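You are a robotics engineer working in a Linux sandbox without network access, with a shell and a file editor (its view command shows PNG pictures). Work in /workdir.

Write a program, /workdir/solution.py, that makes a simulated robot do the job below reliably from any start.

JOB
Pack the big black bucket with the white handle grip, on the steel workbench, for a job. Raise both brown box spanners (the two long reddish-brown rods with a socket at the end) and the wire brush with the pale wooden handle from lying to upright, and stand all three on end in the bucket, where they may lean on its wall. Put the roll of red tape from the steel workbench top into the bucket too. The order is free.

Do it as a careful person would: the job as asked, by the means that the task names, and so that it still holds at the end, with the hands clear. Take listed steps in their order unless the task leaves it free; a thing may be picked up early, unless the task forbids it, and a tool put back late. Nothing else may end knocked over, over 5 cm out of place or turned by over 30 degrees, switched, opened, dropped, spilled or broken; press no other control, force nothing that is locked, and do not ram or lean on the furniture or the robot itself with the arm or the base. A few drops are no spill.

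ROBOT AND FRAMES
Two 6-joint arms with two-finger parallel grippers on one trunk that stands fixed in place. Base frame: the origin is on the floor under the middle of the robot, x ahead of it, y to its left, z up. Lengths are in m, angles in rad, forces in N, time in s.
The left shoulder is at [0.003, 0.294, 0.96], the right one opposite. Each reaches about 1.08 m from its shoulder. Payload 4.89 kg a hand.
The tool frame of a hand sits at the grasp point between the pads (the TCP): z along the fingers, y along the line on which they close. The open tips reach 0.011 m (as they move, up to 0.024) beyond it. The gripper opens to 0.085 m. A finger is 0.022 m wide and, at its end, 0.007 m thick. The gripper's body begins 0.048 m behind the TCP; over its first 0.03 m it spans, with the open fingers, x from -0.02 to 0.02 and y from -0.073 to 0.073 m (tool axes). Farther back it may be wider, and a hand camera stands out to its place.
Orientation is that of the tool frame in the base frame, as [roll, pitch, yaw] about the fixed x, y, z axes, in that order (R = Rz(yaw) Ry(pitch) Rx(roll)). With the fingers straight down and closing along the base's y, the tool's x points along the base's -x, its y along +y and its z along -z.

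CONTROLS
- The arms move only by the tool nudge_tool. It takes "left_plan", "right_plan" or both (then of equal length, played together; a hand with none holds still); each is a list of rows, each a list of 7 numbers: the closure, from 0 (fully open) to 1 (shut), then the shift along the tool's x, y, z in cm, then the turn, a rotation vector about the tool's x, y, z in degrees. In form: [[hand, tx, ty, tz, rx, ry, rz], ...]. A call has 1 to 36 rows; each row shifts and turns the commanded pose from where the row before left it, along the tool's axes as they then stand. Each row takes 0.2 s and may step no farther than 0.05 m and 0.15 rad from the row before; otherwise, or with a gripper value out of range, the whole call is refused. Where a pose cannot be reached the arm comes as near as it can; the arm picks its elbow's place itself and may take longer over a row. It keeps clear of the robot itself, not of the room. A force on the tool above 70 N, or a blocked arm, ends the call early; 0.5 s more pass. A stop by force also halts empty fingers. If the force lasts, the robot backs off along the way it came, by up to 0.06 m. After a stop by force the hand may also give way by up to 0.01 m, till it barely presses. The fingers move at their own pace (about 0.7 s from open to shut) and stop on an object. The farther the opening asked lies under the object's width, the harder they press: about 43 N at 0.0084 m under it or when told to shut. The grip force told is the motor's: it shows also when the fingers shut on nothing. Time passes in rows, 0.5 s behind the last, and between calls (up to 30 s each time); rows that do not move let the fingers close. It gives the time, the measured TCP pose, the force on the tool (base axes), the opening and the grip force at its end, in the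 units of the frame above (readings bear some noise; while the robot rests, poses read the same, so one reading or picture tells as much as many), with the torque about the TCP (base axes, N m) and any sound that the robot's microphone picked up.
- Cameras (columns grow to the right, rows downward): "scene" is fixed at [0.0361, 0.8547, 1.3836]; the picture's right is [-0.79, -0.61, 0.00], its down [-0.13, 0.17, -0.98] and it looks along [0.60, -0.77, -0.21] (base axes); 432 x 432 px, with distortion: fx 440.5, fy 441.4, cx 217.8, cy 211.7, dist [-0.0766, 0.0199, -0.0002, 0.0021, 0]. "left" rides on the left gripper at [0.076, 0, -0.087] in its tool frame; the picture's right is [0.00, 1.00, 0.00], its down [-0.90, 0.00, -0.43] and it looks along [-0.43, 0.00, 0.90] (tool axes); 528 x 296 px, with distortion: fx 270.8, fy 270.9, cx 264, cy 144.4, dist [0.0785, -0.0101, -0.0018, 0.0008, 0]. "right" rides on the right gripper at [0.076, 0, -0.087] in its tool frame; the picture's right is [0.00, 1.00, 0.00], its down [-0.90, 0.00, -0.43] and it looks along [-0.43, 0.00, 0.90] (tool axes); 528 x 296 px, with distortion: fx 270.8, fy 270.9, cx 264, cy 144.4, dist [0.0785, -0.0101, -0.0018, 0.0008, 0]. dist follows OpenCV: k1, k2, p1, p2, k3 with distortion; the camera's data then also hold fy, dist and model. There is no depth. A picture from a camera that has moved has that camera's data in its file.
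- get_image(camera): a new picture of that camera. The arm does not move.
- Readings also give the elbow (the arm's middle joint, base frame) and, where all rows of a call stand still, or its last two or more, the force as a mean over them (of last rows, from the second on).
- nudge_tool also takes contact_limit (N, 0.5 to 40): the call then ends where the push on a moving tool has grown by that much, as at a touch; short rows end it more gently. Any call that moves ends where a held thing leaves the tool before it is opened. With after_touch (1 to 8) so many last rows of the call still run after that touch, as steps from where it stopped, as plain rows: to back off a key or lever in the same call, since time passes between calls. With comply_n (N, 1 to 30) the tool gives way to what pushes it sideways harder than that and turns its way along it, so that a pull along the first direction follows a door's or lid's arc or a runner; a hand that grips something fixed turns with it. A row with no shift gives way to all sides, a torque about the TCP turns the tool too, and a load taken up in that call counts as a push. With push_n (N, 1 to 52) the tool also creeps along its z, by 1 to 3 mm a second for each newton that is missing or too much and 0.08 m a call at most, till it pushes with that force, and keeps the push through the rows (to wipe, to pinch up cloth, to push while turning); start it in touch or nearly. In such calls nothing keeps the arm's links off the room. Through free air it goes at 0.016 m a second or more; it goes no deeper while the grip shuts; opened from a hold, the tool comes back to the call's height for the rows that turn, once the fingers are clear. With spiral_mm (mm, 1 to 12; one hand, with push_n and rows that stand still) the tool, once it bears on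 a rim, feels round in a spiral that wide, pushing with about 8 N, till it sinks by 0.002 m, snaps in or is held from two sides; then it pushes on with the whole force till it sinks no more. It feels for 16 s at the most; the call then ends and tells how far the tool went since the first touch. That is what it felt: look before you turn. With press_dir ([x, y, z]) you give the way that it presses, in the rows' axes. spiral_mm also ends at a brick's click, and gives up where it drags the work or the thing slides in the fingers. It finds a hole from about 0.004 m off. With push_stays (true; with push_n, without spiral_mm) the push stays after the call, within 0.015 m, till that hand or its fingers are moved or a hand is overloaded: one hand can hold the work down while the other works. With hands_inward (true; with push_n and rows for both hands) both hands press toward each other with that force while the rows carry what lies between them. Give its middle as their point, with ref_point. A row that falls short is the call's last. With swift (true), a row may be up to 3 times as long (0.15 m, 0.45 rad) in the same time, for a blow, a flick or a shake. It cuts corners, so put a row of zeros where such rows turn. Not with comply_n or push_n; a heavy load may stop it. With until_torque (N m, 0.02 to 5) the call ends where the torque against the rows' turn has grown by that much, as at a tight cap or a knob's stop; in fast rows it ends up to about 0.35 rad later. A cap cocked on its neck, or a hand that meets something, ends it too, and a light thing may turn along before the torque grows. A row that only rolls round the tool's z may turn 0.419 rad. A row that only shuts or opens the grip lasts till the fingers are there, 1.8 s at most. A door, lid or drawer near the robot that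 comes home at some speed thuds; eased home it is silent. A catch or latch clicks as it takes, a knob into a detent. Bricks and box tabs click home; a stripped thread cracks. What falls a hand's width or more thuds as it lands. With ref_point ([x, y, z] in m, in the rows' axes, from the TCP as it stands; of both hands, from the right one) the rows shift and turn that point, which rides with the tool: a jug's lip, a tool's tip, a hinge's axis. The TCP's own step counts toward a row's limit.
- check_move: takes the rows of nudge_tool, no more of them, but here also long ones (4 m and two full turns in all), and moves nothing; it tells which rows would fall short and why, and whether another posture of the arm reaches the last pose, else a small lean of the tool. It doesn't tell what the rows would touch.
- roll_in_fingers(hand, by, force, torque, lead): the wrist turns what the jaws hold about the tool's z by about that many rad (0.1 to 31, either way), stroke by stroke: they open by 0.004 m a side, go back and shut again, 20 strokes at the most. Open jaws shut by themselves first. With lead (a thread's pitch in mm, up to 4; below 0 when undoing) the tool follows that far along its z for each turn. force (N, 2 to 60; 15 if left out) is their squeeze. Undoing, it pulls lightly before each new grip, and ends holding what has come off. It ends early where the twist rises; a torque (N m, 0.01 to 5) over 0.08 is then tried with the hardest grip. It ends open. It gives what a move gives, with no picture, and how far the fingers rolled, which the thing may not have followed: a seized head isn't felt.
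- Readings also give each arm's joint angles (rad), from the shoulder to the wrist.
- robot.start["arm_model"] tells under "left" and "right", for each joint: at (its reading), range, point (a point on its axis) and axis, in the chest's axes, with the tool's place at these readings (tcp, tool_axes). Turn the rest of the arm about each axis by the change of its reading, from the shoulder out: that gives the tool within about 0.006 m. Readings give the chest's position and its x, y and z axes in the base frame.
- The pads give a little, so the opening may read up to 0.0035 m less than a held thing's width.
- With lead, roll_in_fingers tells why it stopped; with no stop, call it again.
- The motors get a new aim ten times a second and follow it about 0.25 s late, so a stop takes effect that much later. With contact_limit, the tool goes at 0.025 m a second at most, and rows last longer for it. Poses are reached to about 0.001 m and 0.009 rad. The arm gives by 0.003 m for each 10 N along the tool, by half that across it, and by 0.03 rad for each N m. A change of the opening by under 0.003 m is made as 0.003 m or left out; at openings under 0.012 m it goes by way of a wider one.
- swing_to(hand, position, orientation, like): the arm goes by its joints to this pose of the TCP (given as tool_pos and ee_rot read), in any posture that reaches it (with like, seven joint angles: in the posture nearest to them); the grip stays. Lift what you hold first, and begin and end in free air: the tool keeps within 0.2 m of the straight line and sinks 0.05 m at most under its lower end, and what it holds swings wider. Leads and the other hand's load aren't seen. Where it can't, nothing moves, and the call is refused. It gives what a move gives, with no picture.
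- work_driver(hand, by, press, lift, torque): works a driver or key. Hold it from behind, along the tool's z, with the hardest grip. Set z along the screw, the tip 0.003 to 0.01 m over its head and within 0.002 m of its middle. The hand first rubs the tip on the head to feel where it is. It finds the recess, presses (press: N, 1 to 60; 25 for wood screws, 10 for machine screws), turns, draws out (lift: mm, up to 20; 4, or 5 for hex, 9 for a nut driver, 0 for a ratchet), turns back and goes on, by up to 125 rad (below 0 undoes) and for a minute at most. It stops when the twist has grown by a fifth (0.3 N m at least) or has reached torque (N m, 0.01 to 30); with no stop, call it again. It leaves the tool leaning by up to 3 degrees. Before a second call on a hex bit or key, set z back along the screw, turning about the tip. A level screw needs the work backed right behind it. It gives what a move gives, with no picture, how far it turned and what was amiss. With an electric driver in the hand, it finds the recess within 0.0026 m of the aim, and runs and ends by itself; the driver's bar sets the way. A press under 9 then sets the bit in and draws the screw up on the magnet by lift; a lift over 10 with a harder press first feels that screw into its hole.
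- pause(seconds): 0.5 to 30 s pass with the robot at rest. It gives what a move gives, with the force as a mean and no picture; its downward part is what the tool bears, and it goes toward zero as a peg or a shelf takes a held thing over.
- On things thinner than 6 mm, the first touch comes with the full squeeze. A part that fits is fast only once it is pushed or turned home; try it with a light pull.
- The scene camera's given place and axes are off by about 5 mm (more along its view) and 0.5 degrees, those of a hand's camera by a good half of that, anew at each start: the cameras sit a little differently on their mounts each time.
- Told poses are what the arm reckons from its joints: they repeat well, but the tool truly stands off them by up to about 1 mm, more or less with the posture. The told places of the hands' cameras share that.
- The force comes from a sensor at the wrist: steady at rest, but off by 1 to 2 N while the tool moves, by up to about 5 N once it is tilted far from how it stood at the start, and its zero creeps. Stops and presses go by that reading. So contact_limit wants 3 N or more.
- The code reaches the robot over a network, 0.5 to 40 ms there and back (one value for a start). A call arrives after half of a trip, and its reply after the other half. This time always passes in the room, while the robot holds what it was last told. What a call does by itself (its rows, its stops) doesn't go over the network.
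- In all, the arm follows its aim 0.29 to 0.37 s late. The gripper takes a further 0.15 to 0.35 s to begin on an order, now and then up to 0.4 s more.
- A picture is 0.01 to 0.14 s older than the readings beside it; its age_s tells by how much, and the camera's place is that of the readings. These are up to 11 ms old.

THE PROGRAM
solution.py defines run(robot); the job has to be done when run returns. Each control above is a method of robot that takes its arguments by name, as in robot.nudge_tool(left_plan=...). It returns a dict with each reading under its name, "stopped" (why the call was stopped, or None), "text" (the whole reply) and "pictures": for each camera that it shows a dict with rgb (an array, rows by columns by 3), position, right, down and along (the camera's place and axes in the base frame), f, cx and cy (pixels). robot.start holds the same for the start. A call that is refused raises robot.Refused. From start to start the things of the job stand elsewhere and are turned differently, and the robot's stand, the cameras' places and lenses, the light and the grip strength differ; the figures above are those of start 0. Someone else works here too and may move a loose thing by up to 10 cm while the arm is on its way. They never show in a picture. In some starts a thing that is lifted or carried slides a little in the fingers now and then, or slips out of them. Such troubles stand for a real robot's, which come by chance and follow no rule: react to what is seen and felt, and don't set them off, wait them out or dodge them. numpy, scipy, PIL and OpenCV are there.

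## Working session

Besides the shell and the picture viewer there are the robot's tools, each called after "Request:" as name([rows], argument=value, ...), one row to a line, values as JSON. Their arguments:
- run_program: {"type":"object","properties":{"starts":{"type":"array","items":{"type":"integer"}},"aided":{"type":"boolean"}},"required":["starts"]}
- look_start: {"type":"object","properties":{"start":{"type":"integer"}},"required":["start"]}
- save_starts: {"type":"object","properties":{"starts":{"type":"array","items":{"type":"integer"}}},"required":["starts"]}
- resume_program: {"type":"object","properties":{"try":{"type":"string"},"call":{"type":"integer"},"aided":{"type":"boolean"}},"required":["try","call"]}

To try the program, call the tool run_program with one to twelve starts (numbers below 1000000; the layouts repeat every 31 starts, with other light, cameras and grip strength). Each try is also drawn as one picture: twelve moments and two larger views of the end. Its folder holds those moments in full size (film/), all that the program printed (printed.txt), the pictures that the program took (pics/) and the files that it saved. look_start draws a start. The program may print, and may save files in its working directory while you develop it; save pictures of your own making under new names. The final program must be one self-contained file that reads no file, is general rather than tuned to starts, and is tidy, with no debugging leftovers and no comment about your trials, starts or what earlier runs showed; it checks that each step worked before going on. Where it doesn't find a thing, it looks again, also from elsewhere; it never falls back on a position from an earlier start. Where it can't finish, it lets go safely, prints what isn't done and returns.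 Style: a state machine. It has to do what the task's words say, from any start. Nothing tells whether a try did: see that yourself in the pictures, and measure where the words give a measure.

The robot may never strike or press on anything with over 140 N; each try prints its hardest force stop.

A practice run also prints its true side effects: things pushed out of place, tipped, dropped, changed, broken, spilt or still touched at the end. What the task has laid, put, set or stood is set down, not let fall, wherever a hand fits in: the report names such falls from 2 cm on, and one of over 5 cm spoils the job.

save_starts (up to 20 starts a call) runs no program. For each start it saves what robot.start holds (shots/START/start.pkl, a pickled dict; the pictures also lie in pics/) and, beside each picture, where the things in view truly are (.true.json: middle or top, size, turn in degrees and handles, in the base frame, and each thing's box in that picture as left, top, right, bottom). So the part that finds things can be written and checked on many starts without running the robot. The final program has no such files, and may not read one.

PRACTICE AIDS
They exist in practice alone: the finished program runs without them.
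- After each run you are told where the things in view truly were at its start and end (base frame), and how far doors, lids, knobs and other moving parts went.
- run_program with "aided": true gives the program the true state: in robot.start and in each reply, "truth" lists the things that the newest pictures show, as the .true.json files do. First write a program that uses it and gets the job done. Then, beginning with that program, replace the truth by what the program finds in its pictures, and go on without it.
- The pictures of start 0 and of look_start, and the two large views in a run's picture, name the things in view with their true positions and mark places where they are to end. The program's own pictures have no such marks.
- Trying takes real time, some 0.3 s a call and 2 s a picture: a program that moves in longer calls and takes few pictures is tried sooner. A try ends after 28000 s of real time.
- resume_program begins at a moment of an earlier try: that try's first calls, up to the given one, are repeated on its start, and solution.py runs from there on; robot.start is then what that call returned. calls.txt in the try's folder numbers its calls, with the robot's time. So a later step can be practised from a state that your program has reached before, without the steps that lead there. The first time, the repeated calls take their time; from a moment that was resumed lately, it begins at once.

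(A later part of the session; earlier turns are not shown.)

```bash
cd /workdir && cat dev/see.py
```

```text
def ramp(values, low, high):
    return np.clip((values - low) / (high - low), 0, 1)


def grid(xs, ys, z):
    return np.stack(np.meshgrid(xs, ys, [z], indexing="ij"), -1)[:, :, 0]


class View:
    """A hand camera's picture, in which points of the room can be looked up."""

    def __init__(self, picture, position, axes, width):
        self.picture, self.position, self.axes = picture, position, axes
        self.rgb = np.asarray(picture["rgb"], np.float32)
        self.free = np.ones(self.rgb.shape[:2], np.float32)
        tip = 0.026 - 0.013 * (width / OPENING) ** 2.5
        for side in (-1, 1):
            pad = [(x, side * (width / 2 + y), z) for x in (-0.013, 0.013) for y in (-0.003, 0.014) for z in (tip, -0.04)]
            link = [(x, side * y, z) for x in (-0.02, 0.02) for y in (width / 2 - 0.004, width / 2 + 0.04) for z in (tip - 0.04, -0.06)]
            for box in (pad, link):
                corners = self.project(position + np.array(box) @ axes.T)[0]
                cv2.fillConvexPoly(self.free, cv2.convexHull(corners.astype(np.int32)), 0)

    def project(self, points):
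        p = self.picture
        d = points - p["position"]
        depth = np.maximum(d @ p["along"], 1e-3)
        x, y = d @ p["right"] / depth, d @ p["down"] / depth
        r2 = np.minimum(x * x + y * y, 3)
        k1, k2, p1, p2, k3 = p.get("dist", np.zeros(5))
        scale = 1 + r2 * (k1 + r2 * (k2 + r2 * k3))
        u = p["cx"] + p["f"] * (x * scale + 2 * p1 * x * y + p2 * (r2 + 2 * x * x))
        v = p["cy"] + p.get("fy", p["f"]) * (y * scale + p1 * (r2 + 2 * y * y) + 2 * p2 * x * y)
        return np.clip(np.stack([u, v], -1), -5000, 5000).astype(np.float32), depth > 0.01

    def colours(self, points):
        """The logarithm of the colour at a 2-D array of points, and where it is seen."""
        pixels, ahead = self.project(points)
        rgb = cv2.remap(self.rgb, pixels, None, cv2.INTER_LINEAR, borderMode=cv2.BORDER_REPLICATE)
        return np.log(rgb + 6), ahead & (cv2.remap(self.free, pixels, None, cv2.INTER_LINEAR) > 0.99)

    def bench_colour(self, strip):
        """The usual colour at these points of the bench."""
        colour, seen = self.colours(strip[None])
        colour = colour[seen] if seen.sum() > 50 else np.log(self.rgb + 6).reshape(-1, 3)
        grey = colour[:, 1:2]
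        return np.median(colour - grey, 0) + np.median(grey)


def evidence(colour, seen):
    """How much the colours of a plan, taken against the bench's, look like each material.

    The bench shines, so lightness counts against what lies close around."""
    r, g, b = np.moveaxis(colour.astype(np.float32), -1, 0)
    red, warm, yellow = r - g, r - b, g - b
    plain = ramp(yellow, 0.55, 0.4)
    levels = (128 + 200 * np.clip(g, -0.2, 0.2) * seen).astype(np.uint8)
    light = g - (cv2.medianBlur(levels, 81).astype(np.float32) - 128) / 200
    wood = ramp(light, 0.2, 0.38) * ramp(warm, 0.0, 0.1) * ramp(red, 0.32, 0.22) * plain
    rough = [cv2.GaussianBlur(np.abs(slope), (0, 0), 1.5) for slope in np.gradient(g)]
    return dict(tape=ramp(red, 0.27, 0.48),
                shaft=ramp(red, 0.1, 0.24),
                brown=ramp(warm, 0.12, 0.26) * plain,
                wood=wood,
                wire=np.maximum(ramp(np.minimum(*rough), 0.035, 0.075), ramp(light, 0.08, 0.18) - wood))


def patch(material, weight, along, across, sides=(-1, 1)):
    """Template points that fill bands beside a rod's axis."""
    u = np.linspace(*along, max(3, int(abs(along[1] - along[0]) / 0.008)))
    v = np.linspace(*across, 4)
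    return material, weight, np.array([(a, s * b) for a in u for b in v for s in sides])


def ring(material, weight, inner, outer):
    points = [r * flat(a)[:2] for r in np.linspace(inner, outer, 5) for a in np.arange(0.0, 360, 10)]
    return material, weight, np.array(points)


def both_ends(material, weight, along, across):
    return [patch(material, weight / 2, (s * along[0], s * along[1]), across) for s in (-1, 1)]


# Where the materials of a thing are (+) and are not (-), for each way that it may lie.
BRUSH_ENDS = [*both_ends("wood", 0.25, (0.117, 0.131), (0.001, 0.006)),
              *both_ends("wood", -0.35, (0.135, 0.154), (0.001, 0.007))]
TEMPLATES = [
    (TAPE, [ring("tape", 1, 0.018, 0.029), ring("tape", -0.5, 0.004, 0.015), ring("tape", -0.6, 0.031, 0.041)]),
    (SPANNER, [patch("shaft", 0.6, (-0.106, 0.106), (0.001, 0.009)),
               patch("shaft", -0.4, (-0.106, 0.106), (0.012, 0.022)),
               *both_ends("brown", -0.3, (0.07, 0.106), (0.0115, 0.015)),
               *both_ends("brown", 0.15, (0.114, 0.154), (0.002, 0.009)),
               *both_ends("brown", 0.25, (0.114, 0.154), (0.0105, 0.0135)),
               *both_ends("brown", -0.25, (0.158, 0.172), (0.002, 0.012)),
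               *both_ends("brown", -0.15, (0.114, 0.154), (0.018, 0.027))]),
    (BRUSH, [patch("wood", 0.3, (-0.115, -0.006), (0.002, 0.009)),
             patch("wood", -0.45, (-0.125, -0.006), (0.012, 0.022)),
             patch("wood", 0.2, (0.006, 0.115), (0.002, 0.008)),
             patch("wire", -0.3, (0.02, 0.115), (0.001, 0.006)),
             patch("wood", 0.25, (0.006, 0.115), (0.0095, 0.014)),
             patch("wood", -0.45, (0.006, 0.125), (0.0165, 0.028)), *BRUSH_ENDS]),
    (BRUSH_ON_BACK, [patch("wood", 0.45, (-0.128, 0.008), (0.002, 0.009)),
                     patch("wood", -0.45, (-0.125, -0.006), (0.012, 0.022)),
                     patch("wood", 0.1, (-0.131, -0.117), (0.001, 0.006)),
                     patch("wood", -0.2, (-0.154, -0.135), (0.001, 0.007)),
                     patch("wire", -0.2, (-0.1, 0.002), (0.001, 0.004)),
                     patch("wire", 0.35, (0.018, 0.12), (0.001, 0.009)),
                     patch("wood", 0.1, (0.006, 0.115), (0.0115, 0.014)),
                     patch("wood", -0.3, (0.006, 0.125), (0.02, 0.03))]),
    *[(BRUSH_ON_SIDE, [patch("wood", 0.5, (-0.115, 0.115), (0.001, 0.0055)),
                       patch("wood", -0.4, (-0.125, -0.006), (0.0085, 0.015)),
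                       patch("wood", -0.3, (0.006, 0.125), (0.009, 0.018), (-side,)),
                       patch("wire", 0.25, (0.018, 0.12), (0.011, 0.028), (side,)),
                       patch("wood", -0.15, (0.018, 0.12), (0.009, 0.015), (side,)), *BRUSH_ENDS]) for side in (-1, 1)],
]
ON_EDGE = [("tape", 0.76, np.array([(side, *(0.029 * flat(a)[:2])) for side in (-0.0095, 0.0095) for a in np.arange(0.0, 360, 9)])),
           patch("shaft", -1, (-0.004, 0.004), (0.046, 0.058))]
FAINT, PLAIN = 0.45, 0.56       # the scores from which a fit is worth a closer look, and leaves no doubt


class Plan:
    """Views laid together on a level plane over a piece of the bench."""

    CELL = 0.0015

    def __init__(self, views, low, high, height, strip):
        self.low = np.array(low[:2])
        points = grid(np.arange(low[0], high[0], self.CELL), np.arange(low[1], high[1], self.CELL), BENCH + height)
        self.eyes = np.array([view.picture["position"] for view in views]) - [*self.low, BENCH + height]
        self.maps, total = {}, 1e-6
        for view in views:
            colour, seen = view.colours(points)
            rays = view.picture["position"] - points
            weight = seen * (rays[..., 2] / np.linalg.norm(rays, axis=-1)) ** 8
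            total = total + weight
            for name, value in evidence(colour - view.bench_colour(strip), seen).items():
                self.maps[name] = self.maps.get(name, 0) + weight * value
        self.maps = {name: (value / total).astype(np.float32) for name, value in self.maps.items()}
        self.maps["hidden"] = (total < 1e-5).astype(np.float32)

    def read(self, name, places, offsets):
        """A map's values at offsets (along, across, and perhaps up) from places (x, y, heading)."""
        c, s = np.cos(np.radians(places[:, 2:])), np.sin(np.radians(places[:, 2:]))
        x = places[:, 0:1] + c * offsets[:, 0] - s * offsets[:, 1] - self.low[0]
        y = places[:, 1:2] + s * offsets[:, 0] + c * offsets[:, 1] - self.low[1]
        if offsets.shape[1] == 3:
            eye = self.eyes[np.linalg.norm(self.eyes[:, :2] - [x.mean(), y.mean()], axis=1).argmin()]
            x, y = (e + (v - e) * eye[2] / (eye[2] - offsets[:, 2]) for v, e in zip((x, y), eye))
        return np.vstack([cv2.remap(self.maps[name], (y[i:i + 20000] / self.CELL).astype(np.float32),
                                    (x[i:i + 20000] / self.CELL).astype(np.float32), cv2.INTER_LINEAR)
                          for i in range(0, len(places), 20000)])

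    def score(self, parts, places, every=1):
        return sum(weight * self.read(name, places, points[::every]).mean(1) for name, weight, points in parts)

    def polish(self, parts, place, along=True):
        """The best fit near a place, and its score. What is out of sight counts as if it fitted well."""
        hidden = [("hidden", 0.8 * weight, points) for _, weight, points in parts if weight > 0]
        steps = np.array(list(product((-2, -1, 0, 1, 2) if along else (0,), (-1, 0, 1), (-1, 0, 1))), float)
        for size in (0.004, 0.004, 0.003, 0.002, 0.002, 0.001, 0.001, 0.0005):
            places = place + size * np.c_[steps[:, :2] @ flat(place[2] + np.array([0, 90]))[:, :2], 400 * steps[:, 2]]
            place = places[(self.score(parts + hidden, places) - 0.5 * size * np.abs(steps).sum(1)).argmax()]
        seen = 1 - self.score(hidden, place[None])[0] / 0.8
        return place, float(self.score(parts, place[None])[0] / max(seen, 0.6 if along else 0.2))


def matches(shape, parts, views, low, high, strip, allowed=lambda spots: True):
    """Up to three fits of one template with their middles at allowed spots between two corners."""
    margin = shape.length / 2 + 0.045
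    plan = Plan(views, np.array(low[:2]) - margin, np.array(high[:2]) + margin, shape.face, strip)
    size = 41 if shape is TAPE else 7
    cells = np.argwhere(cv2.blur(plan.maps[parts[0][0]], (size, size))[::4, ::4] > 0.3)
    spots = plan.low + 4 * plan.CELL * cells
    spots = spots[((spots > low[:2]) & (spots < high[:2])).all(1) & allowed(spots)]
    headings = np.arange(0.0, 1 if shape is TAPE else 360 if shape.kind == "brush" else 180, 4)
    places = np.array([(*spot, heading) for spot in spots for heading in headings])
    scores = plan.score(parts, places, every=3) if len(places) else np.zeros(1)
    found = []
    while scores.max() > 0.7 * FAINT and len(found) < 3:
        place, score = plan.polish(parts, places[scores.argmax()])
        reach = flat(place[2])[:2] * (shape.length * 0.85 + 0.01)
        turned = np.abs((places[:, 2] - place[2] + 90) % 180 - 90)
        scores[scores.argmax()] = 0
        scores[(segment_distance(places[:, :2], place[:2] - reach, place[:2] + reach) < 0.02) & (turned < 14)] = 0
        if score > FAINT and allowed(place[:2]):
            found.append(Thing(shape, place, 0.0 if shape is TAPE else place[2] % 360, score, parts))
    return found


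def find(kind, views, low, high, strip):
    """The things of this kind that the views show, whole or in part, between two corners; best first."""
    found = [thing for shape, parts in TEMPLATES if shape.kind == kind
             for thing in matches(shape, parts, views, low, high, strip)]
    kept = []
    for thing in sorted(found, key=lambda t: -t.score):
        if all((other.distance(thing.line()) < 0.002).mean() < 0.4 for other in kept):
            kept.append(thing)
    return kept


def find_again(thing, view, strip, close):
    """The thing as the view shows it, or None if it no longer lies about where it was.

    A close view shows too little of a rod to tell its place lengthwise, only whether it has been shifted far that way."""
    plan = Plan([view], thing.centre - 0.28, thing.centre + 0.28, thing.shape.face, strip)
    whole = not close or thing.kind == "tape"
    place, score = plan.polish(thing.template, np.array([*thing.centre[:2], thing.heading]), along=whole)
    if not whole and any(plan.polish(thing.template, place + shift * flat(place[2]), along=False)[1] > score + 0.12
                         for shift in np.linspace(-0.1, 0.1, 14)):
        return None
    again = Thing(thing.shape, place, 0.0 if thing.shape is TAPE else place[2], score, thing.template)
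    return again if score > 0.38 and np.linalg.norm(again.centre - thing.centre) < (0.012 if close else 0.025) else None


def likeness(tape, views, strip):
    """How well the tape's red sides, as it lies or stands, cover the red about it in the steepest view."""
    view = min(views, key=lambda view: np.linalg.norm((view.picture["position"] - tape.centre)[:2]))
    axis, across = UP if tape.shape is TAPE else flat(tape.heading), flat(tape.heading + 90)
    face = TAPE.level * axis * np.sign((view.picture["position"] - tape.centre) @ axis)
    circle = flat(np.arange(0.0, 360, 10)) @ [across, np.cross(axis, across), axis]
    drawn = np.zeros_like(view.free)
    for points, value in ((np.r_[face + TAPE.radius * circle, TAPE.radius * circle - face], 1), (face + 0.017 * circle, 0)):
        cv2.fillConvexPoly(drawn, cv2.convexHull(np.round(view.project(tape.centre + points)[0]).astype(np.int32)), value)
    span = np.arange(-0.055, 0.055, Plan.CELL)
    points = tape.centre + grid(span, span, 0)
    colour, seen = view.colours(points)
    red = evidence(colour - view.bench_colour(strip), seen)["tape"]
    drawn = cv2.remap(drawn, view.project(points)[0], None, cv2.INTER_LINEAR)
    return np.minimum(red, drawn)[seen].sum() / (np.maximum(red, drawn)[seen].sum() + 1)


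def sit_in_hand(view, grasp):
    """A held rod's middle and slant in the tool frame, and how well they fit.

    The rod runs up the middle of the picture, and its width in each row tells how far off it is there."""
    def peaks(image, noise):
        slope = np.abs(np.gradient(np.atleast_3d(cv2.GaussianBlur(image, (0, 0), sigmaX=0.6, sigmaY=2.0)), axis=1)).max(-1)
        return (slope / (cv2.dilate(slope, np.ones((1, 9))) + noise)) ** 2

    def edges_at(columns, halves):
        """An edge with more of the shaft beyond it is only a gleam."""
        v = np.broadcast_to(rows, halves.shape).astype(np.float32)
        return sum(weight * cv2.remap(image, (columns + s * (halves + beyond)).astype(np.float32), v, cv2.INTER_LINEAR)
                   for s in (-1, 1) for image, beyond, weight in ((edges, 0, 0.5), (shaft, 3.5, -0.4)))

    rgb, picture, shape = view.rgb, view.picture, grasp.shape
    hue = (rgb[..., 0] - rgb[..., 1 if shape is SPANNER else 2]) / (rgb.mean(-1) + 25)
    edges, shaft = peaks(rgb, 4) + peaks(hue, 0.03), ramp(cv2.blur(hue, (3, 5)), 0.22, 0.34) * (shape is SPANNER)
    camera = (picture["position"] - view.position) @ view.axes
    ahead, down = picture["along"] @ view.axes, picture["down"] @ view.axes
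    rays = ahead + np.linspace(-0.5, 0.5, 56)[:, None] * down
    column, rows = view.project(picture["position"] + rays @ view.axes.T)[0].T
    scale = view.project(picture["position"] + (rays + [0, 0.1, 0]) @ view.axes.T)[0][:, 0] - column

    halves = np.repeat(np.arange(10, 42, 0.5)[:, None], len(rows), 1)
    lines = [column + np.linspace(near * 0.7 + skew, near, len(rows)) for near in np.arange(-12, 12.1) for skew in np.arange(-6, 6.1)]
    column = max(lines, key=lambda line: cv2.blur(edges_at(line, halves), (7, 1)).max(0).sum())

    turns, sinks, slides = np.array(list(product(np.arange(-60, 61.0), np.arange(-0.008, 0.0161, 0.002), np.arange(-0.024, 0.0241, 0.006)))).T
    slants = grasp.pose[4] + turns
    forward = np.stack([np.cos(np.radians(slants)), 0 * slants, np.sin(np.radians(slants))], -1)
    normal = np.cross(forward, [0, 1, 0])
    sign = -1 if grasp.back else 1
    centres = (shape.rise + sinks)[:, None] * normal + (slides - sign * grasp.place)[:, None] * forward
    lift = {BRUSH: 0.004, BRUSH_ON_BACK: 0.004}.get(shape, 0.0)
    depth = (((centres - camera) * normal).sum(1) - lift)[:, None] / np.maximum(normal @ rays.T, 0.05)
    along = sign * (((camera - centres) * forward).sum(1)[:, None] + depth * (forward @ rays.T))
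    half = 0.975 * np.interp(along, *shape.outline) * scale / 0.1 / np.maximum(depth, 0.02)
    fit = (edges_at(column, half) * (np.abs(along) < shape.length / 2)).mean(1)
    best = (fit - 6 * np.abs(sinks) - 1.0 * np.abs(slides) - 0.001 * np.abs(turns)).argmax()
    return centres[best], slants[best] + 1.5, float(fit[best])


def find_bucket(view, around, reach):
    """The middle of the bucket's rim near a place, and how plain the rim is there.

    The rim is the first edge met going out from the smooth inside: its inner edge on the
    camera's side and its outer edge on the far side."""
    cell = 0.0015
    span = np.arange(-reach - 0.16, reach + 0.16, cell)
    colour, seen = view.colours(grid(around[0] + span, around[1] + span, RIM - 0.002))
    seen = cv2.erode(seen.astype(np.uint8), np.ones((7, 7))).astype(np.float32)
    colour = cv2.GaussianBlur(np.log(np.exp(colour) + 15), (0, 0), 1.0)
    slope_x, slope_y = (g * seen[..., None] for g in np.gradient(colour, axis=(0, 1)))
    light = colour.mean(-1)
    dark = ramp(light, np.percentile(light, 60), np.percentile(light, 60) - 0.6) * seen
    rays = flat(np.arange(0.0, 360, 3))[:, :2]

    def at(image, offsets, radius):
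        cells = ((offsets[:, None] + radius[..., None] * rays - span[0]) / cell).astype(np.float32)
        return cv2.remap(image.astype(np.float32), cells[..., 1], cells[..., 0], cv2.INTER_LINEAR)

    def edge(offsets, radius):
        outward = at(slope_x, offsets, radius) * rays[:, :1] + at(slope_y, offsets, radius) * rays[:, 1:]
        return np.tanh(np.abs(outward).max(-1) / 0.09)

    def score(offsets, scale):
        to_camera = view.picture["position"][:2] - around[:2] - offsets
        near = ramp(to_camera @ rays.T, 0.0, 0.08)
        radius = scale * (0.137 - 0.006 * near)
        within = np.maximum(edge(offsets, radius - 0.0055), edge(offsets, radius - 0.01))
        inside = at(dark, offsets, 0.4 * radius) + at(dark, offsets, 0.8 * radius)
        return (edge(offsets, radius) - 0.6 * within - 0.3 * edge(offsets, 0.8 * radius) + 0.1 * inside).mean(1)

    best = (0.0, np.zeros(2))
    for size, step, scales in ((reach, 0.004, (1,)), (0.01, 0.0007, (0.98, 0.99, 1, 1.01, 1.02))):
        steps = np.arange(-size, size + 1e-6, step)
        offsets = best[1] + grid(steps, steps, 0)[..., :2].reshape(-1, 2)
        scores = np.max([score(offsets, scale) for scale in scales], 0)
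        best = (float(scores.max()), offsets[scores.argmax()])
    return np.array([*(around[:2] + best[1]), 0.0]), best[0]


class Contents:
    """Finds things in the bucket, one after the other, as narrow warm or light patches in views from above."""

    def __init__(self, views, bucket):
        def narrow(image):
            levels = np.clip(128 + 50 * (image - np.median(image)), 0, 255).astype(np.uint8)
            return (levels - cv2.medianBlur(levels, 51).astype(np.float32)) / 50

        self.views, self.bucket, self.maps = views, bucket, []
        for view in views:
            r, g, b = np.moveaxis(np.log(cv2.GaussianBlur(view.rgb, (0, 0), 1.2) + 10), -1, 0)
            warm, light = ramp(narrow(r - b), 0.08, 0.24), ramp(narrow(g), 0.2, 0.55)
            self.maps.append(2 * np.dstack([np.maximum(warm, ramp(light, 0.5, 1)), light]) - 1)

    def read(self, points, kind):
        """For each view: from -1 to 1 whether such a thing shows at the points."""
        for view, image in zip(self.views, self.maps):
            pixels, image = view.project(self.bucket + points)[0], image[..., int(kind == "brush")].copy()
            yield np.vstack([cv2.remap(image, pixels[i:i + 20000], None, cv2.INTER_LINEAR) for i in range(0, len(pixels), 20000)])

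    def claim(self, points, radius):
        """What has been explained speaks neither for nor against another thing."""
        for view, image in zip(self.views, self.maps):
            for point in self.bucket + points:
                size = radius * view.picture["f"] / np.linalg.norm(point - view.picture["position"])
                cv2.circle(image, tuple(int(round(v)) for v in view.project(point)[0]), int(size + 3), (0, 0), -1)

    @staticmethod
    def disc(radius, step, z):
        points = grid(np.arange(-radius, radius, step), np.arange(-radius, radius, step), z).reshape(-1, 3)
        return points[np.linalg.norm(points[:, :2], axis=1) < radius]

    def tape(self):
        """The tape's middle, and the score of that fit."""
        spots, circle = self.disc(0.078, 0.003, FLOOR + TAPE.face), flat(np.arange(0.0, 360, 15))
        scores = sum(weight * values.mean(1) / len(self.views) for radius, weight in ((0.023, 0.5), (0.008, -0.25), (0.04, -0.25))
                     for values in self.read(spots[:, None] + radius * circle, "tape"))
        self.claim(spots[[scores.argmax()]], TAPE.radius)
        return spots[scores.argmax()], float(scores.max())

    def rod(self, shape):
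        """The foot and top of the rod that explains the most, and how well its top shows. The depths are dim and count for less."""
        shares = np.linspace(0.02, 0.97, 14)

        def lines(ends):
            feet, out = ends[:, :2], ends[:, 2:] - ends[:, :2]
            rise = np.sqrt(np.maximum(shape.length ** 2 - (out ** 2).sum(1), 0))
            points = np.c_[feet, np.full(len(feet), FLOOR)][:, None] + shares[:, None] * np.c_[out, rise][:, None]
            wall = np.interp(points[..., 2], [FLOOR, RIM, RIM + 0.01], [FLOOR_RADIUS - 0.005, RIM_RADIUS, 1])
            return points[(np.linalg.norm(points[..., :2], axis=-1) < wall).all(1)]

        def rate(points):
            gain = 0
            for view, values in zip(self.views, self.read(points + 0.006 * flat(137.0 * np.arange(len(shares))), shape.kind)):
                spans = np.linalg.norm(np.diff(view.project(self.bucket + points[:, [0, -1]])[0], axis=1), axis=-1)[:, 0] + 30
                gain = gain + spans * np.maximum(values, -shares).mean(1)
            return gain

        feet, tops = self.disc(0.092, 0.011, 0)[:, :2], self.disc(0.145, 0.009, 0)[:, :2]
        points = lines(np.c_[np.repeat(feet, len(tops), 0), np.tile(tops, (len(feet), 1))])
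        for step in (0.004, 0.002):
            line = points[rate(points).argmax()]
            points = lines(line[[0, -1], :2].ravel() + step * np.array(list(product((-2, -1, 0, 1, 2), repeat=4))))
        line = points[rate(points).argmax()]
        top = line[-4:, None] + (0.005 if shape is BRUSH else 0.009) * flat(np.arange(0.0, 360, 45))
        score = np.mean([np.maximum(values, 0).mean() for values in self.read(top, shape.kind)])
        self.claim(np.linspace(line[0], line[-1], 30), 0.02)
        return (line[0], line[0] + (line[-1] - line[0]) / shares[-1]), float(score)


class Clutter:
    """How far each spot of the bench is from anything that does not look like bare bench."""

    CELL = 0.003

    def __init__(self, views, low, high, strip):
        self.low = np.array(low[:2])
        self.points = grid(np.arange(low[0], high[0], self.CELL), np.arange(low[1], high[1], self.CELL), BENCH)
        self.bare, self.shade = np.zeros((2, *self.points.shape[:2]), bool)
        steepest = np.zeros(self.points.shape[:2])
        for view in views:
            colour, seen = view.colours(self.points)
            colour = cv2.GaussianBlur(colour - view.bench_colour(strip), (0, 0), 1.0)
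            slope = np.hypot(*np.gradient(colour, axis=(0, 1))).max(-1)
            grey, light = np.ptp(colour, axis=-1) < 0.25, colour[..., 1]
            rays = view.picture["position"] - self.points
            steep = cv2.erode(seen.astype(np.uint8), np.ones((7, 7))) * rays[..., 2] / np.linalg.norm(rays, axis=-1)
            self.bare = np.where(steep > steepest, grey & (slope < 0.085) & (np.abs(light) < 0.6), self.bare)
            self.shade = np.where(steep > steepest, grey & (light < 0.1) & (light > -1.0), self.shade)
            steepest = np.maximum(steep, steepest)
        self.bare |= self.points[..., 0] < strip[:, 0].min()

    def apart_from(self, things):
        """A function that tells the free distance at points, as if these things and their shadows were not there."""
        bare = self.bare.copy()
        for thing in things:
            bare |= thing.distance(self.points) < np.where(self.shade, 0.055, 0.022)
        free = cv2.distanceTransform(np.pad(bare, 1).astype(np.uint8), cv2.DIST_L2, 3) * self.CELL

        def distance(points):
            cells = np.clip(np.round((points[..., :2] - self.low) / self.CELL).astype(int) + 1, 0, np.array(free.shape) - 1)
            return free[cells[..., 0], cells[..., 1]]
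        return distance
```

```bash
cd /workdir && cat dev/job.py
```

```text
class Bench:
    """What lies on the bench, and the choice of how to take it and where to put it down."""

    def __init__(self, room):
        self.room = room
        self.front = room.bucket[0] - FLOOR_RADIUS      # the bucket stands at the front edge
        strip = grid(self.front + np.arange(0.01, 0.2, 0.01), np.arange(-0.8, 0.8, 0.01), BENCH).reshape(-1, 3)
        self.strip = strip[np.abs(strip[:, 1] - room.bucket[1]) > 0.16]
        self.corners = [self.front - 0.01, room.bucket[1] - 1.15], [self.front + 0.42, room.bucket[1] + 0.45]
        self.things = []
        self.free = None        # tells how far points are from everything but these things
        self.first_free = None  # the same, from before the tape was first taken up
        self.misses = []        # grasps that came to nothing

    def missed(self, thing):
        return [grasp for grasp in self.misses if np.linalg.norm(grasp.thing.centre - thing.centre) < 0.015]

    def look_for(self, kind, views, low, high):
        """The things of a kind that the views show, best first.

        A tape that has fallen may stand on its edge. It then looks like other red things, so it is sought only where the bench was free."""
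        def was_free(spots):
            return (self.first_free(np.linspace(spots, spots + [0.06, 0], 12)) > 0.008).all(0)

        found = find(kind, views, low, high, self.strip)
        if kind == "tape" and self.first_free:
            standing = matches(TAPE_ON_EDGE, ON_EDGE, views, low, high, self.strip, was_free)
            standing = sorted(standing, key=lambda thing: -thing.score)[:1]
            if standing and all(likeness(standing[0], views, self.strip) > likeness(thing, views, self.strip) + 0.05 for thing in found):
                return standing
        return found

    def take_stock(self, views, wanted):
        """Find the wanted things in the views; returns whether all show plainly."""
        self.things = []
        for kind, count in wanted.items():
            found = self.look_for(kind, views, *self.corners)
            self.things += sorted(found, key=lambda thing: 0.06 * len(self.missed(thing)) - thing.score)[:count]
        self.free = Clutter(views, *self.corners, self.strip).apart_from(self.things)
        return sum(thing.score > PLAIN for thing in self.things) == sum(wanted.values())

    def find_near(self, thing, view):
        """The plainest thing of its kind about where this one lay, other than the known ones, or None."""
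        low, high = np.maximum(thing.centre[:2] - 0.13, self.corners[0]), thing.centre[:2] + 0.13
        return next((found for found in self.look_for(thing.kind, [view], low, high) if found.score > PLAIN
                     and all(other.distance(found.line()).mean() > 0.005 for other in self.others(thing))), None)

    def others(self, thing):
        return [other for other in self.things if other is not thing]

    def swap(self, thing, new):
        self.things[self.things.index(thing)] = new

    def finger_room(self, grasp, thing=None):
        """The room beside the open fingers. thing: the one to be moved there, which is then out of the way."""
        points = grasp.fingers()
        return min([self.free(points).min()] + [other.distance(points).min() for other in self.others(thing or grasp.thing)])

    def cramp(self, grasp, thing=None):
        return 3 * max(0.008 - self.finger_room(grasp, thing), 0)

    def overhang(self, arm, poses, held=None):
        """How far low parts of the arm, and of what it holds, reach over things of unknown height."""
        centres, radii, _ = arm.body(poses, arm.width)
        depths = ((radii - self.free(centres)) * (centres[..., 2] - radii < CLUTTER + 0.025)).ravel()
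        if held:
            depths = np.r_[depths, (held.shape.radius - self.free(held.spheres(poses))).ravel()]
        return max(depths.max(), 0.0)

    def brink(self, grasp):
        """By how much a thing is nearer to the bench's edge than is safe, lying or lifted."""
        return max(self.front + 0.07 - grasp.thing.centre[0] - min(grasp.over[0] - grasp.pose[0], 0), 0)

    def merit(self, grasp):
        """Room for the arm and the fingers, and a liking for the usual grip and for one that has not failed."""
        shape, (heading, tilt) = grasp.shape, grasp.pose[3:]
        repeats = sum(np.abs((miss.pose - grasp.pose) * [1, 1, 0, 0.001, 0]).max() < 0.012 for miss in self.missed(grasp.thing))
        rank = shape.to_carry.index(grasp.place) if grasp.place in shape.to_carry else 0
        return (min(grasp.room, 0.05) - self.cramp(grasp) - 0.4 * self.overhang(grasp.arm, grasp.pose[None])
                - 0.3 * self.brink(grasp) - 0.005 * rank - 0.005 * shape.openings.index(grasp.opening) - 0.04 * repeats
                - 2e-4 * abs(tilt - shape.tilt) - 2e-5 * abs(heading - 180))

    def grasps(self, arm, thing, packing):
        """The grasps that the arm can make, the best first."""
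        grasps = self.room.grasps(arm, thing, packing)
        for grasp in grasps:
            if self.finger_room(grasp) < 0.005:
                grasp.opening = thing.shape.openings[1]
        return sorted(grasps, key=lambda grasp: -self.merit(grasp))

    def spots(self, thing):
        """Free places on the bench for a thing, with their ratings, the best first."""
        rated = []
        for x, y, heading in product(self.front + np.arange(0.04, 0.21, 0.015), self.room.bucket[1] - np.arange(0.22, 0.8, 0.03),
                                     (0,) if thing.shape is TAPE else (55, 70, 85, 270, 285, 300)):
            spot = thing.at((x, y), heading)
            line, radius = spot.line(), thing.shape.radius
            gap = min(self.free(line).min() - radius, self.free(spot.centre) - 0.035)
            apart = min([other.distance(line).min() for other in self.others(thing)]
                        + [bucket_distance(line, self.room.bucket).min() - 0.015]) - radius
            period = 360 if thing.kind == "brush" else 180
            turn = abs((heading - thing.heading + period / 2) % period - period / 2)
            if line[:, 0].min() - self.front - radius > 0.008 and apart > 0.012:
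                rating = min(gap, 0.025) + 0.3 * min(x - self.front, 0.1) + 0.3 * min(apart, 0.035)
                rated.append((rating - 0.015 * np.linalg.norm(spot.centre - thing.centre) - 1e-4 * turn, spot))
        return sorted(rated, key=lambda pair: -pair[0])

    def ease(self, packer, thing, spot):
        """How well the packing arm gets at the thing on a spot. None unless it does so even a little farther away."""
        shape, eases = thing.shape, []
        farther = spot.at(spot.centre + 0.012 * flat(heading_of(spot.centre - packer.base)), spot.heading)
        for way in [(heading, TAPE_TILT) for heading in (180, 210, 240)] if shape is TAPE else [(0, ROD_TILT)]:
            grasp = Grasp(packer, spot, *way, shape.to_raise, shape.openings[0]).choose_approach(self.room)
            if grasp.room > 0.025 and grasp.of(farther, self.room).room > 0.012:
                eases.append(min(grasp.room, 0.05) - self.brink(grasp) - self.cramp(grasp, thing))
        return max(eases, default=None)

    def tipping(self, grasp):
        """For a tape on its edge: a pose close by at which it leans far enough to settle on its face, and a rating."""
        thing, options = grasp.thing, [(None, -1.0)]
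        into_the_open = flat(heading_of(self.room.bucket + [0, -0.45, 0] - thing.centre))
        for tilt, shift in product((36, 15, 0, -28), (0, 0.05, 0.1, 0.16)):
            end = pose(grasp.pose[:3] + shift * into_the_open + 0.003 * UP, grasp.pose[3], tilt)
            way, turn = sample([grasp.pose, end]), abs(tilt - grasp.pose[4])
            room = self.room.clearance(grasp.arm, [grasp.pose, end, shifted(end, 0.19 * UP)], grasp.opening)
            free = min([self.free(way[:, :3]).min(), end[0] - self.front] + [other.distance(way[:, :3]).min() for other in self.others(thing)])
            if turn > 26 and room > 0.008:
                options.append((end, 1e-3 * min(turn, 50) + min(room, 0.03) + 2 * min(free, 0.05) - 0.1 * shift
                                - self.overhang(grasp.arm, way) + self.merit(grasp)))
        return max(options, key=lambda option: option[1])

    def relay(self, arm, packer, thing):
        """A grasp for this arm and a spot where the packing arm gets at the thing, or None."""
        grasps = self.grasps(arm, thing, False)[:8]
        merits = [self.merit(grasp) for grasp in grasps]
        best, choice = -1.0, None
        for rating, spot in self.spots(thing) if grasps else ():
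            if rating + 0.05 + merits[0] < best + 0.003:
                break
            ease = self.ease(packer, thing, spot)
            for grasp, merit in zip(grasps, merits) if ease is not None else ():
                if rating + ease + merit <= best:
                    break
                turns = {"tape": (0, *(h - grasp.back for h in (180, 150, 210, 240))), "brush": (0,), "spanner": (0, 180)}[thing.kind]
                targets = [grasp.of(spot.at(spot.centre, spot.heading + turn), self.room) for turn in turns]
                for target in targets:
                    value = rating + ease + merit - self.cramp(target, thing) - 1e-4 * abs(target.pose[3] - grasp.pose[3])
                    if target.room > 0.025 and value > best:
                        best, choice = value, (grasp, target.thing)
        return choice


WANTED = Counter(tape=1, spanner=2, brush=1)    # in the order of packing: the hand needs the whole bucket for the tape
PARKED = {"left": pose([0.42, 0.45, 1.34], 180, 0), "right": pose([0.36, -0.56, 1.3], 180, 0)}
SIDES = (-60, 90, 15)       # of the bucket, for the rods in their order
CAMERA = np.array([0.076, 0.0, -0.087])
PATIENCE = 30               # setbacks and changes of plan


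class Setback(Exception):
    """A step has not worked."""


class Job:
    """The state machine: each state is a method that returns the next one.

    Only the left arm reaches into the bucket. What it cannot take where it lies is first relayed to a spot where it can."""

    def __init__(self, robot):
        self.robot = robot
        self.left, self.right = Arm(robot, "left"), Arm(robot, "right")
        self.room = self.bench = None
        self.grasp = self.spot = None   # spot: where the thing is to be relayed to
        self.way_out = []               # back to free air, for the hand that has the grasp
        self.released = Counter()       # let go in the bucket
        self.carried = Counter()        # on its way there since the last look into it
        self.packed = Counter()         # seen in it
        self.views = []
        self.setbacks = self.searches = 0

    def run(self):
        state = self.locate_bucket
        while state:
            try:
                state = state()
            except (Setback, self.robot.Refused) as trouble:
                print("Setback:", trouble)
                self.setbacks += 1
                state = self.recover if self.setbacks < PATIENCE + 3 else self.let_go if state != self.let_go else None
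        self.report()

    # Steps that the states share.

    def go(self, arm, *ways, **options):
        if not arm.move(*ways, **options):
            raise Setback(arm.stopped or "the %s hand fell short of its goal" % arm.name)

    def travel(self, arm, goal, held=None):
        ways = self.room.route(arm, arm.pose, goal, held)
        if not ways:
            raise Setback("no free way for the %s hand" % arm.name)
        self.go(arm, *ways)

    def park(self, arm):
        if np.linalg.norm(arm.pose[:3] - PARKED[arm.name][:3]) > 0.02:
            self.travel(arm, PARKED[arm.name])

    def look_from(self, arm, place, heading, tilt):
        self.park(self.right if arm is self.left else self.left)
        self.travel(arm, arm.within_reach(pose(place, heading, tilt)))
        return arm.look()

    def leave(self):
        ways, self.way_out = self.way_out, self.way_out[-1:]
        self.go(self.grasp.arm, *ways, step=0.025)
        self.way_out = []

    def holds(self):
        low, high = self.grasp.shape.widths
        return self.grasp.arm.closure == 1 and low < self.grasp.arm.width < high

    def check_hold(self):
        if not self.holds():
            raise Setback("the %s is not in the fingers" % self.grasp.thing.kind)

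    def check_seat(self, least=13, strict=False):
        """See how a rod sits in the hand; returns whether it has turned there by so many degrees since the last look.

        strict: a rod that does not look the way it was to be held is a setback."""
        self.check_hold()
        grasp = self.grasp
        if grasp.thing.kind == "tape" or grasp.shape is BRUSH_ON_SIDE:
            return False
        centre, slant, fit = sit_in_hand(grasp.arm.look(), grasp)
        if strict and fit < 0.6:
            self.bench.misses.append(grasp)
            raise Setback("the %s does not sit in the hand as it should" % grasp.thing.kind)
        turned = fit > 0.6 and abs(slant - grasp.slant) >= least
        if turned:
            grasp.centre, grasp.slant = centre, slant
        return turned

    def set_down(self, spot):
        """Lay what the hand holds on the bench below it, and draw back."""
        arm = self.grasp.arm
        self.check_seat()
        target = self.grasp.laying(spot, self.room)
        self.way_out = [target.over]
        self.go(arm, target.lifted, step=0.02)
        for force in (7, 15):
            arm.move(shifted(target.pose, -0.008 * UP), step=0.01, contact_limit=force)
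            self.check_hold()
            if arm.pose[2] - target.pose[2] < 0.015:
                arm.open_to(target.opening)
                self.way_out.insert(0, target.near)
                return self.leave()
        raise Setback("the %s does not come down on the bench" % spot.kind)

    def way_in(self):
        """The poses that take what the left hand holds into the bucket."""
        grasp = self.grasp
        if grasp.shape is TAPE:
            ways, room = self.room.tape_way(grasp)
        else:
            liked = SIDES[min(len(self.room.standing), 2)]
            options = [self.room.rod_way(grasp, side, grasp.shape.lean + more)
                       for side in sorted(range(-105, 121, 15), key=lambda s: abs(s - liked)) for more in (0, -3)]
            ways, room = max(options, key=lambda option: min(option[1], 0.006))
        turn = grasp.slant - grasp.pose[4]
        if room < (0.002 if turn else -0.008) or turn < -11:
            raise Setback("the %s does not go into the bucket the way it is held" % grasp.thing.kind)
        return ways

    def report(self):
        missing = WANTED - self.packed
        leaning = [foot for foot, top in self.room.standing if (top - foot)[2] < 0.85 * np.linalg.norm(top - foot)] if self.room else []
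        if missing:
            print("Not done, not seen in the bucket:", ", ".join(missing.elements()))
        if leaning:
            print("Not done: %d of the tools in the bucket lean too far." % len(leaning))
        if not missing and not leaning:
            print("Done: the tape lies in the bucket, and the brush and both spanners stand in it.")

    # The states.

    def locate_bucket(self):
        for y in (0.36, 0.6, 0.12):
            self.go(self.left, self.left.within_reach(pose([0.58, y, 1.37], 180, 8)))
            centre, score = find_bucket(self.left.look(), np.array([0.7, y]), 0.25)
            if score > 0.33:
                self.room = Room(centre)
                self.bench = Bench(self.room)
                return self.inspect
        raise Setback("the bucket is not to be seen")

    def inspect(self):
        """Look into the bucket from two sides: where it stands and what is in it."""
        self.left.open_to(OPENING)
        views, centres = [], []
        for heading in (45, 300):
            camera = self.room.bucket + [-0.02, 0, 1.48]
            views.append(self.look_from(self.left, camera - axes_of(pose(camera, heading, 25)) @ CAMERA, heading, 25))
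            centre, score = find_bucket(views[-1], self.room.bucket, 0.13)
            centres += [centre] * (score > 0.33)
        if not centres:
            self.room = None
            raise Setback("the bucket is no longer where it was")
        self.room.bucket = np.mean(centres, 0)
        contents, seen, rods = Contents(views, self.room.bucket), Counter(), []
        expected = (self.released | self.packed) + self.carried
        for shape in (TAPE, BRUSH, SPANNER, SPANNER):
            if seen[shape.kind] < expected[shape.kind]:
                place, score = contents.tape() if shape is TAPE else contents.rod(shape)
                if score > 0.35:
                    seen[shape.kind] += 1
                    if shape is TAPE:
                        self.room.tape = place
                    else:
                        rods.append(place)
        if len(rods) >= len(self.room.standing):
            self.room.standing = rods
        self.packed, self.carried = self.packed | seen, Counter()
        return self.survey if WANTED - self.packed else self.finish

    def survey(self):
        front, y = self.bench.front, self.room.bucket[1]
        self.views = [self.look_from(self.right, [front + 0.05, y + dy, 1.24], 180, 6) for dy in (-0.8, -0.56, -0.33)]
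        complete = self.bench.take_stock(self.views, WANTED - self.packed)
        return self.choose if complete else self.search

    def search(self):
        """Look from other places for what the survey has not shown."""
        front, y, wanted = self.bench.front, self.room.bucket[1], WANTED - self.packed
        views = [self.look_from(self.right, [front + 0.1, y + dy, 1.3], 180, -4) for dy in (-0.95, -0.68, -0.44)]
        views += [self.look_from(self.left, [front + 0.05, y + dy, 1.36], 180, 0) for dy in (-0.2, 0.25)]
        if not self.bench.take_stock(views, wanted):
            self.bench.take_stock(views + self.views, wanted)
        return self.choose

    def choose(self):
        """Plan for the next thing in the order, but put off a rod that has failed or lies under another."""
        def rank(thing):
            under = any(other.score > thing.score and other.distance(thing.line()).min() < 0 for other in self.bench.others(thing))
            return thing.kind != "tape", len(self.bench.missed(thing)), under, list(WANTED).index(thing.kind), thing.centre[0]

        if self.setbacks >= PATIENCE:
            return self.finish
        for thing in sorted(self.bench.things, key=rank):
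            if self.plan(thing):
                return self.approach
        self.searches += 1
        return self.inspect if self.searches < 3 else self.finish

    def plan(self, thing):
        """Choose the next grasp of a thing: one to lay it flat, to pack it or else to relay it."""
        if thing.shape is TAPE_ON_EDGE:
            grasps = [grasp for arm in (self.right, self.left) for grasp in self.bench.grasps(arm, thing, False)
                      if self.bench.tipping(grasp)[0] is not None]
            self.grasp = max(grasps, key=lambda grasp: self.bench.tipping(grasp)[1], default=self.grasp)
            return bool(grasps)
        direct = self.bench.grasps(self.left, thing, True)
        choice = (direct[0], None) if direct else None
        if not direct or self.bench.finger_room(direct[0]) < 0.002 or len(self.bench.missed(thing)) % 3 == 2:
            choice = self.bench.relay(self.right, self.left, thing) or choice or self.bench.relay(self.left, self.left, thing)
        if choice:
            self.grasp, self.spot = choice
        return bool(choice)

    def approach(self):
        """Go over the thing and look whether it still lies as it did."""
        grasp, bench = self.grasp, self.bench
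        arm, thing = grasp.arm, grasp.thing
        self.park(self.right if arm is self.left else self.left)
        arm.open_to(grasp.opening)
        self.travel(arm, grasp.over)
        view = arm.look()
        same, near = find_again(thing, view, bench.strip, close=False), bench.find_near(thing, view)
        if same and near and (near.score > same.score + 0.1 or thing.kind == "tape" and near.shape is not same.shape):
            same = None
        if same and max(same.score, thing.score) > PLAIN:
            bench.swap(thing, same)
            self.grasp = grasp.of(same, self.room)
            return self.grip
        if not near:
            bench.misses.append(grasp)
            raise Setback("the %s is no longer there" % thing)
        self.setbacks += 1
        bench.swap(thing, near)
        return self.choose

    def grip(self):
        grasp, arm = self.grasp, self.grasp.arm
        self.bench.misses.append(grasp)
        self.way_out = [grasp.over]
        self.go(arm, grasp.near, step=0.01, contact_limit=6)
        thing = find_again(grasp.thing, arm.look(), self.bench.strip, close=True)
        if not thing:
            raise Setback("the %s is no longer there" % grasp.thing)
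        self.bench.swap(grasp.thing, thing)
        grasp = self.grasp = grasp.of(thing, self.room)
        self.way_out = [grasp.near, grasp.over]
        arm.move(grasp.near, grasp.pose, step=0.01, contact_limit=5)
        if np.linalg.norm(arm.pose[:3] - grasp.pose[:3]) > 0.008:
            raise Setback("the fingers met something at the %s" % thing)
        arm.open_to(0)
        self.check_hold()
        self.bench.misses.pop()
        if thing.kind == "tape":
            self.bench.first_free = self.bench.first_free or self.bench.free
        return self.lay_flat if grasp.shape is TAPE_ON_EDGE else self.relay if self.spot else self.carry

    def lay_flat(self):
        """Tip the tape from its edge onto its face; the next survey tells whether that has worked."""
        grasp, arm = self.grasp, self.grasp.arm
        end = self.bench.tipping(grasp)[0]
        if end is not None:
            self.way_out = [shifted(end, 0.19 * UP)]
            self.go(arm, shifted(grasp.pose, 0.003 * UP), end, step=0.01, turn=4)
            arm.move(shifted(end, -0.01 * UP), step=0.005, contact_limit=5)
        arm.open_to(grasp.opening)
        self.leave()
        self.bench.misses.append(grasp)
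        self.setbacks += 1
        return self.survey

    def relay(self):
        """Move the thing along the bench, low over it where the way is known to be free."""
        grasp, bench, arm = self.grasp, self.bench, self.grasp.arm
        target = grasp.of(self.spot, self.room)
        low = [grasp.lifted, target.lifted]
        if self.room.clearance(arm, low, arm.width, grasp) > 0.025 and bench.overhang(arm, sample(low), grasp) < 0.01:
            self.way_out = []
            self.go(arm, grasp.lifted, step=0.025)
            self.check_hold()
            self.go(arm, target.lifted, step=0.03)
        else:
            self.leave()
            self.check_hold()
            self.travel(arm, target.over, grasp)
        self.set_down(self.spot)
        thing = find_again(self.spot, arm.look(), bench.strip, close=False)
        if not thing:
            raise Setback("the %s is not where it was laid" % self.spot.kind)
        thing.score = max(thing.score, self.spot.score)
        bench.swap(grasp.thing, thing)
        direct = bench.grasps(self.left, thing, True)
        if not direct:
            raise Setback("the left hand does not get at the %s" % thing)
        self.grasp, self.spot = direct[0], None
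        return self.approach

    def carry(self):
        """Bring the thing over the bucket, a rod upright."""
        self.carried = Counter([self.grasp.thing.kind])
        self.leave()
        self.check_seat(strict=not self.bench.missed(self.grasp.thing))
        self.travel(self.left, self.way_in()[0], self.grasp)
        return self.insert

    def insert(self):
        grasp, arm = self.grasp, self.left
        turned = self.check_seat(least=7)
        entry, middle, *rest = self.way_in()
        if turned:
            self.travel(arm, entry, grasp)
        self.way_out = [entry]
        self.go(arm, middle, step=0.01, contact_limit=6)
        if self.check_seat():
            return self.insert_anew
        self.way_out = [*rest[-2::-1], middle, entry]
        beyond = shifted(rest[-1], -(0.006 if grasp.shape is TAPE else 0.03) * UP)
        arm.move(*rest, beyond, step=0.01, contact_limit=4)
        self.check_hold()
        if arm.pose[2] - rest[-1][2] > 0.028 or not (arm.stopped or grasp.shape is TAPE):
            raise Setback("the %s does not come down on the bucket's bottom" % grasp.thing.kind)
        return self.release

    def insert_anew(self):
        """A rod has turned in the fingers on its way down: draw it out and start from the entry that suits it now."""
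        self.setbacks += 1
        self.leave()
        self.travel(self.left, self.way_in()[0], self.grasp)
        return self.insert if self.setbacks < PATIENCE else self.recover

    def release(self):
        grasp, arm = self.grasp, self.left
        arm.open_to(0.072 if grasp.shape is TAPE else grasp.shape.openings[0])
        self.released, self.carried = (self.released | self.packed) + self.carried, Counter()
        foot, top = arm.position + grasp.ends() @ arm.axes.T - self.room.bucket
        if grasp.shape is TAPE:
            self.room.tape = foot
        else:
            self.room.standing.append((foot, top))
            back = shifted(arm.pose, -0.06 * arm.axes[:, 2])
            self.way_out = [back, shifted(back, 0.15 * UP)]
        self.leave()
        return self.inspect

    def recover(self):
        """Get the hand back into free air and empty, then look again."""
        if not self.room:
            return self.locate_bucket if self.setbacks < PATIENCE else None
        if self.grasp:
            grasp, arm = self.grasp, self.grasp.arm
            arm.rest()
            if arm.closure == 1 and not self.holds():
                arm.open_to(grasp.opening)
            if self.way_out:
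                self.leave()
            if arm.pose[2] < CLUTTER + 0.05:
                self.go(arm, arm.within_reach(shifted(arm.pose, (CLUTTER + 0.08 - arm.pose[2]) * UP)), step=0.025)
            if self.holds():
                self.travel(arm, grasp.laying(grasp.thing, self.room).over, grasp)
                self.set_down(grasp.thing)
        if self.setbacks >= PATIENCE:
            return self.finish
        return self.survey if self.grasp and not self.carried and not self.released - self.packed else self.inspect

    def let_go(self):
        """The last resort: lower what is held until it rests on something, and open the hand."""
        if self.grasp and self.holds():
            arm = self.grasp.arm
            arm.move(shifted(arm.pose, (BENCH + 0.02 - arm.pose[2]) * UP), step=0.01, contact_limit=7)
            arm.open_to(self.grasp.opening)
            arm.move(shifted(arm.pose, 0.15 * UP), step=0.01, contact_limit=7)
        return None

    def finish(self):
        self.park(self.left)
        self.park(self.right)
        return None


def run(robot):
    Job(robot).run()
```

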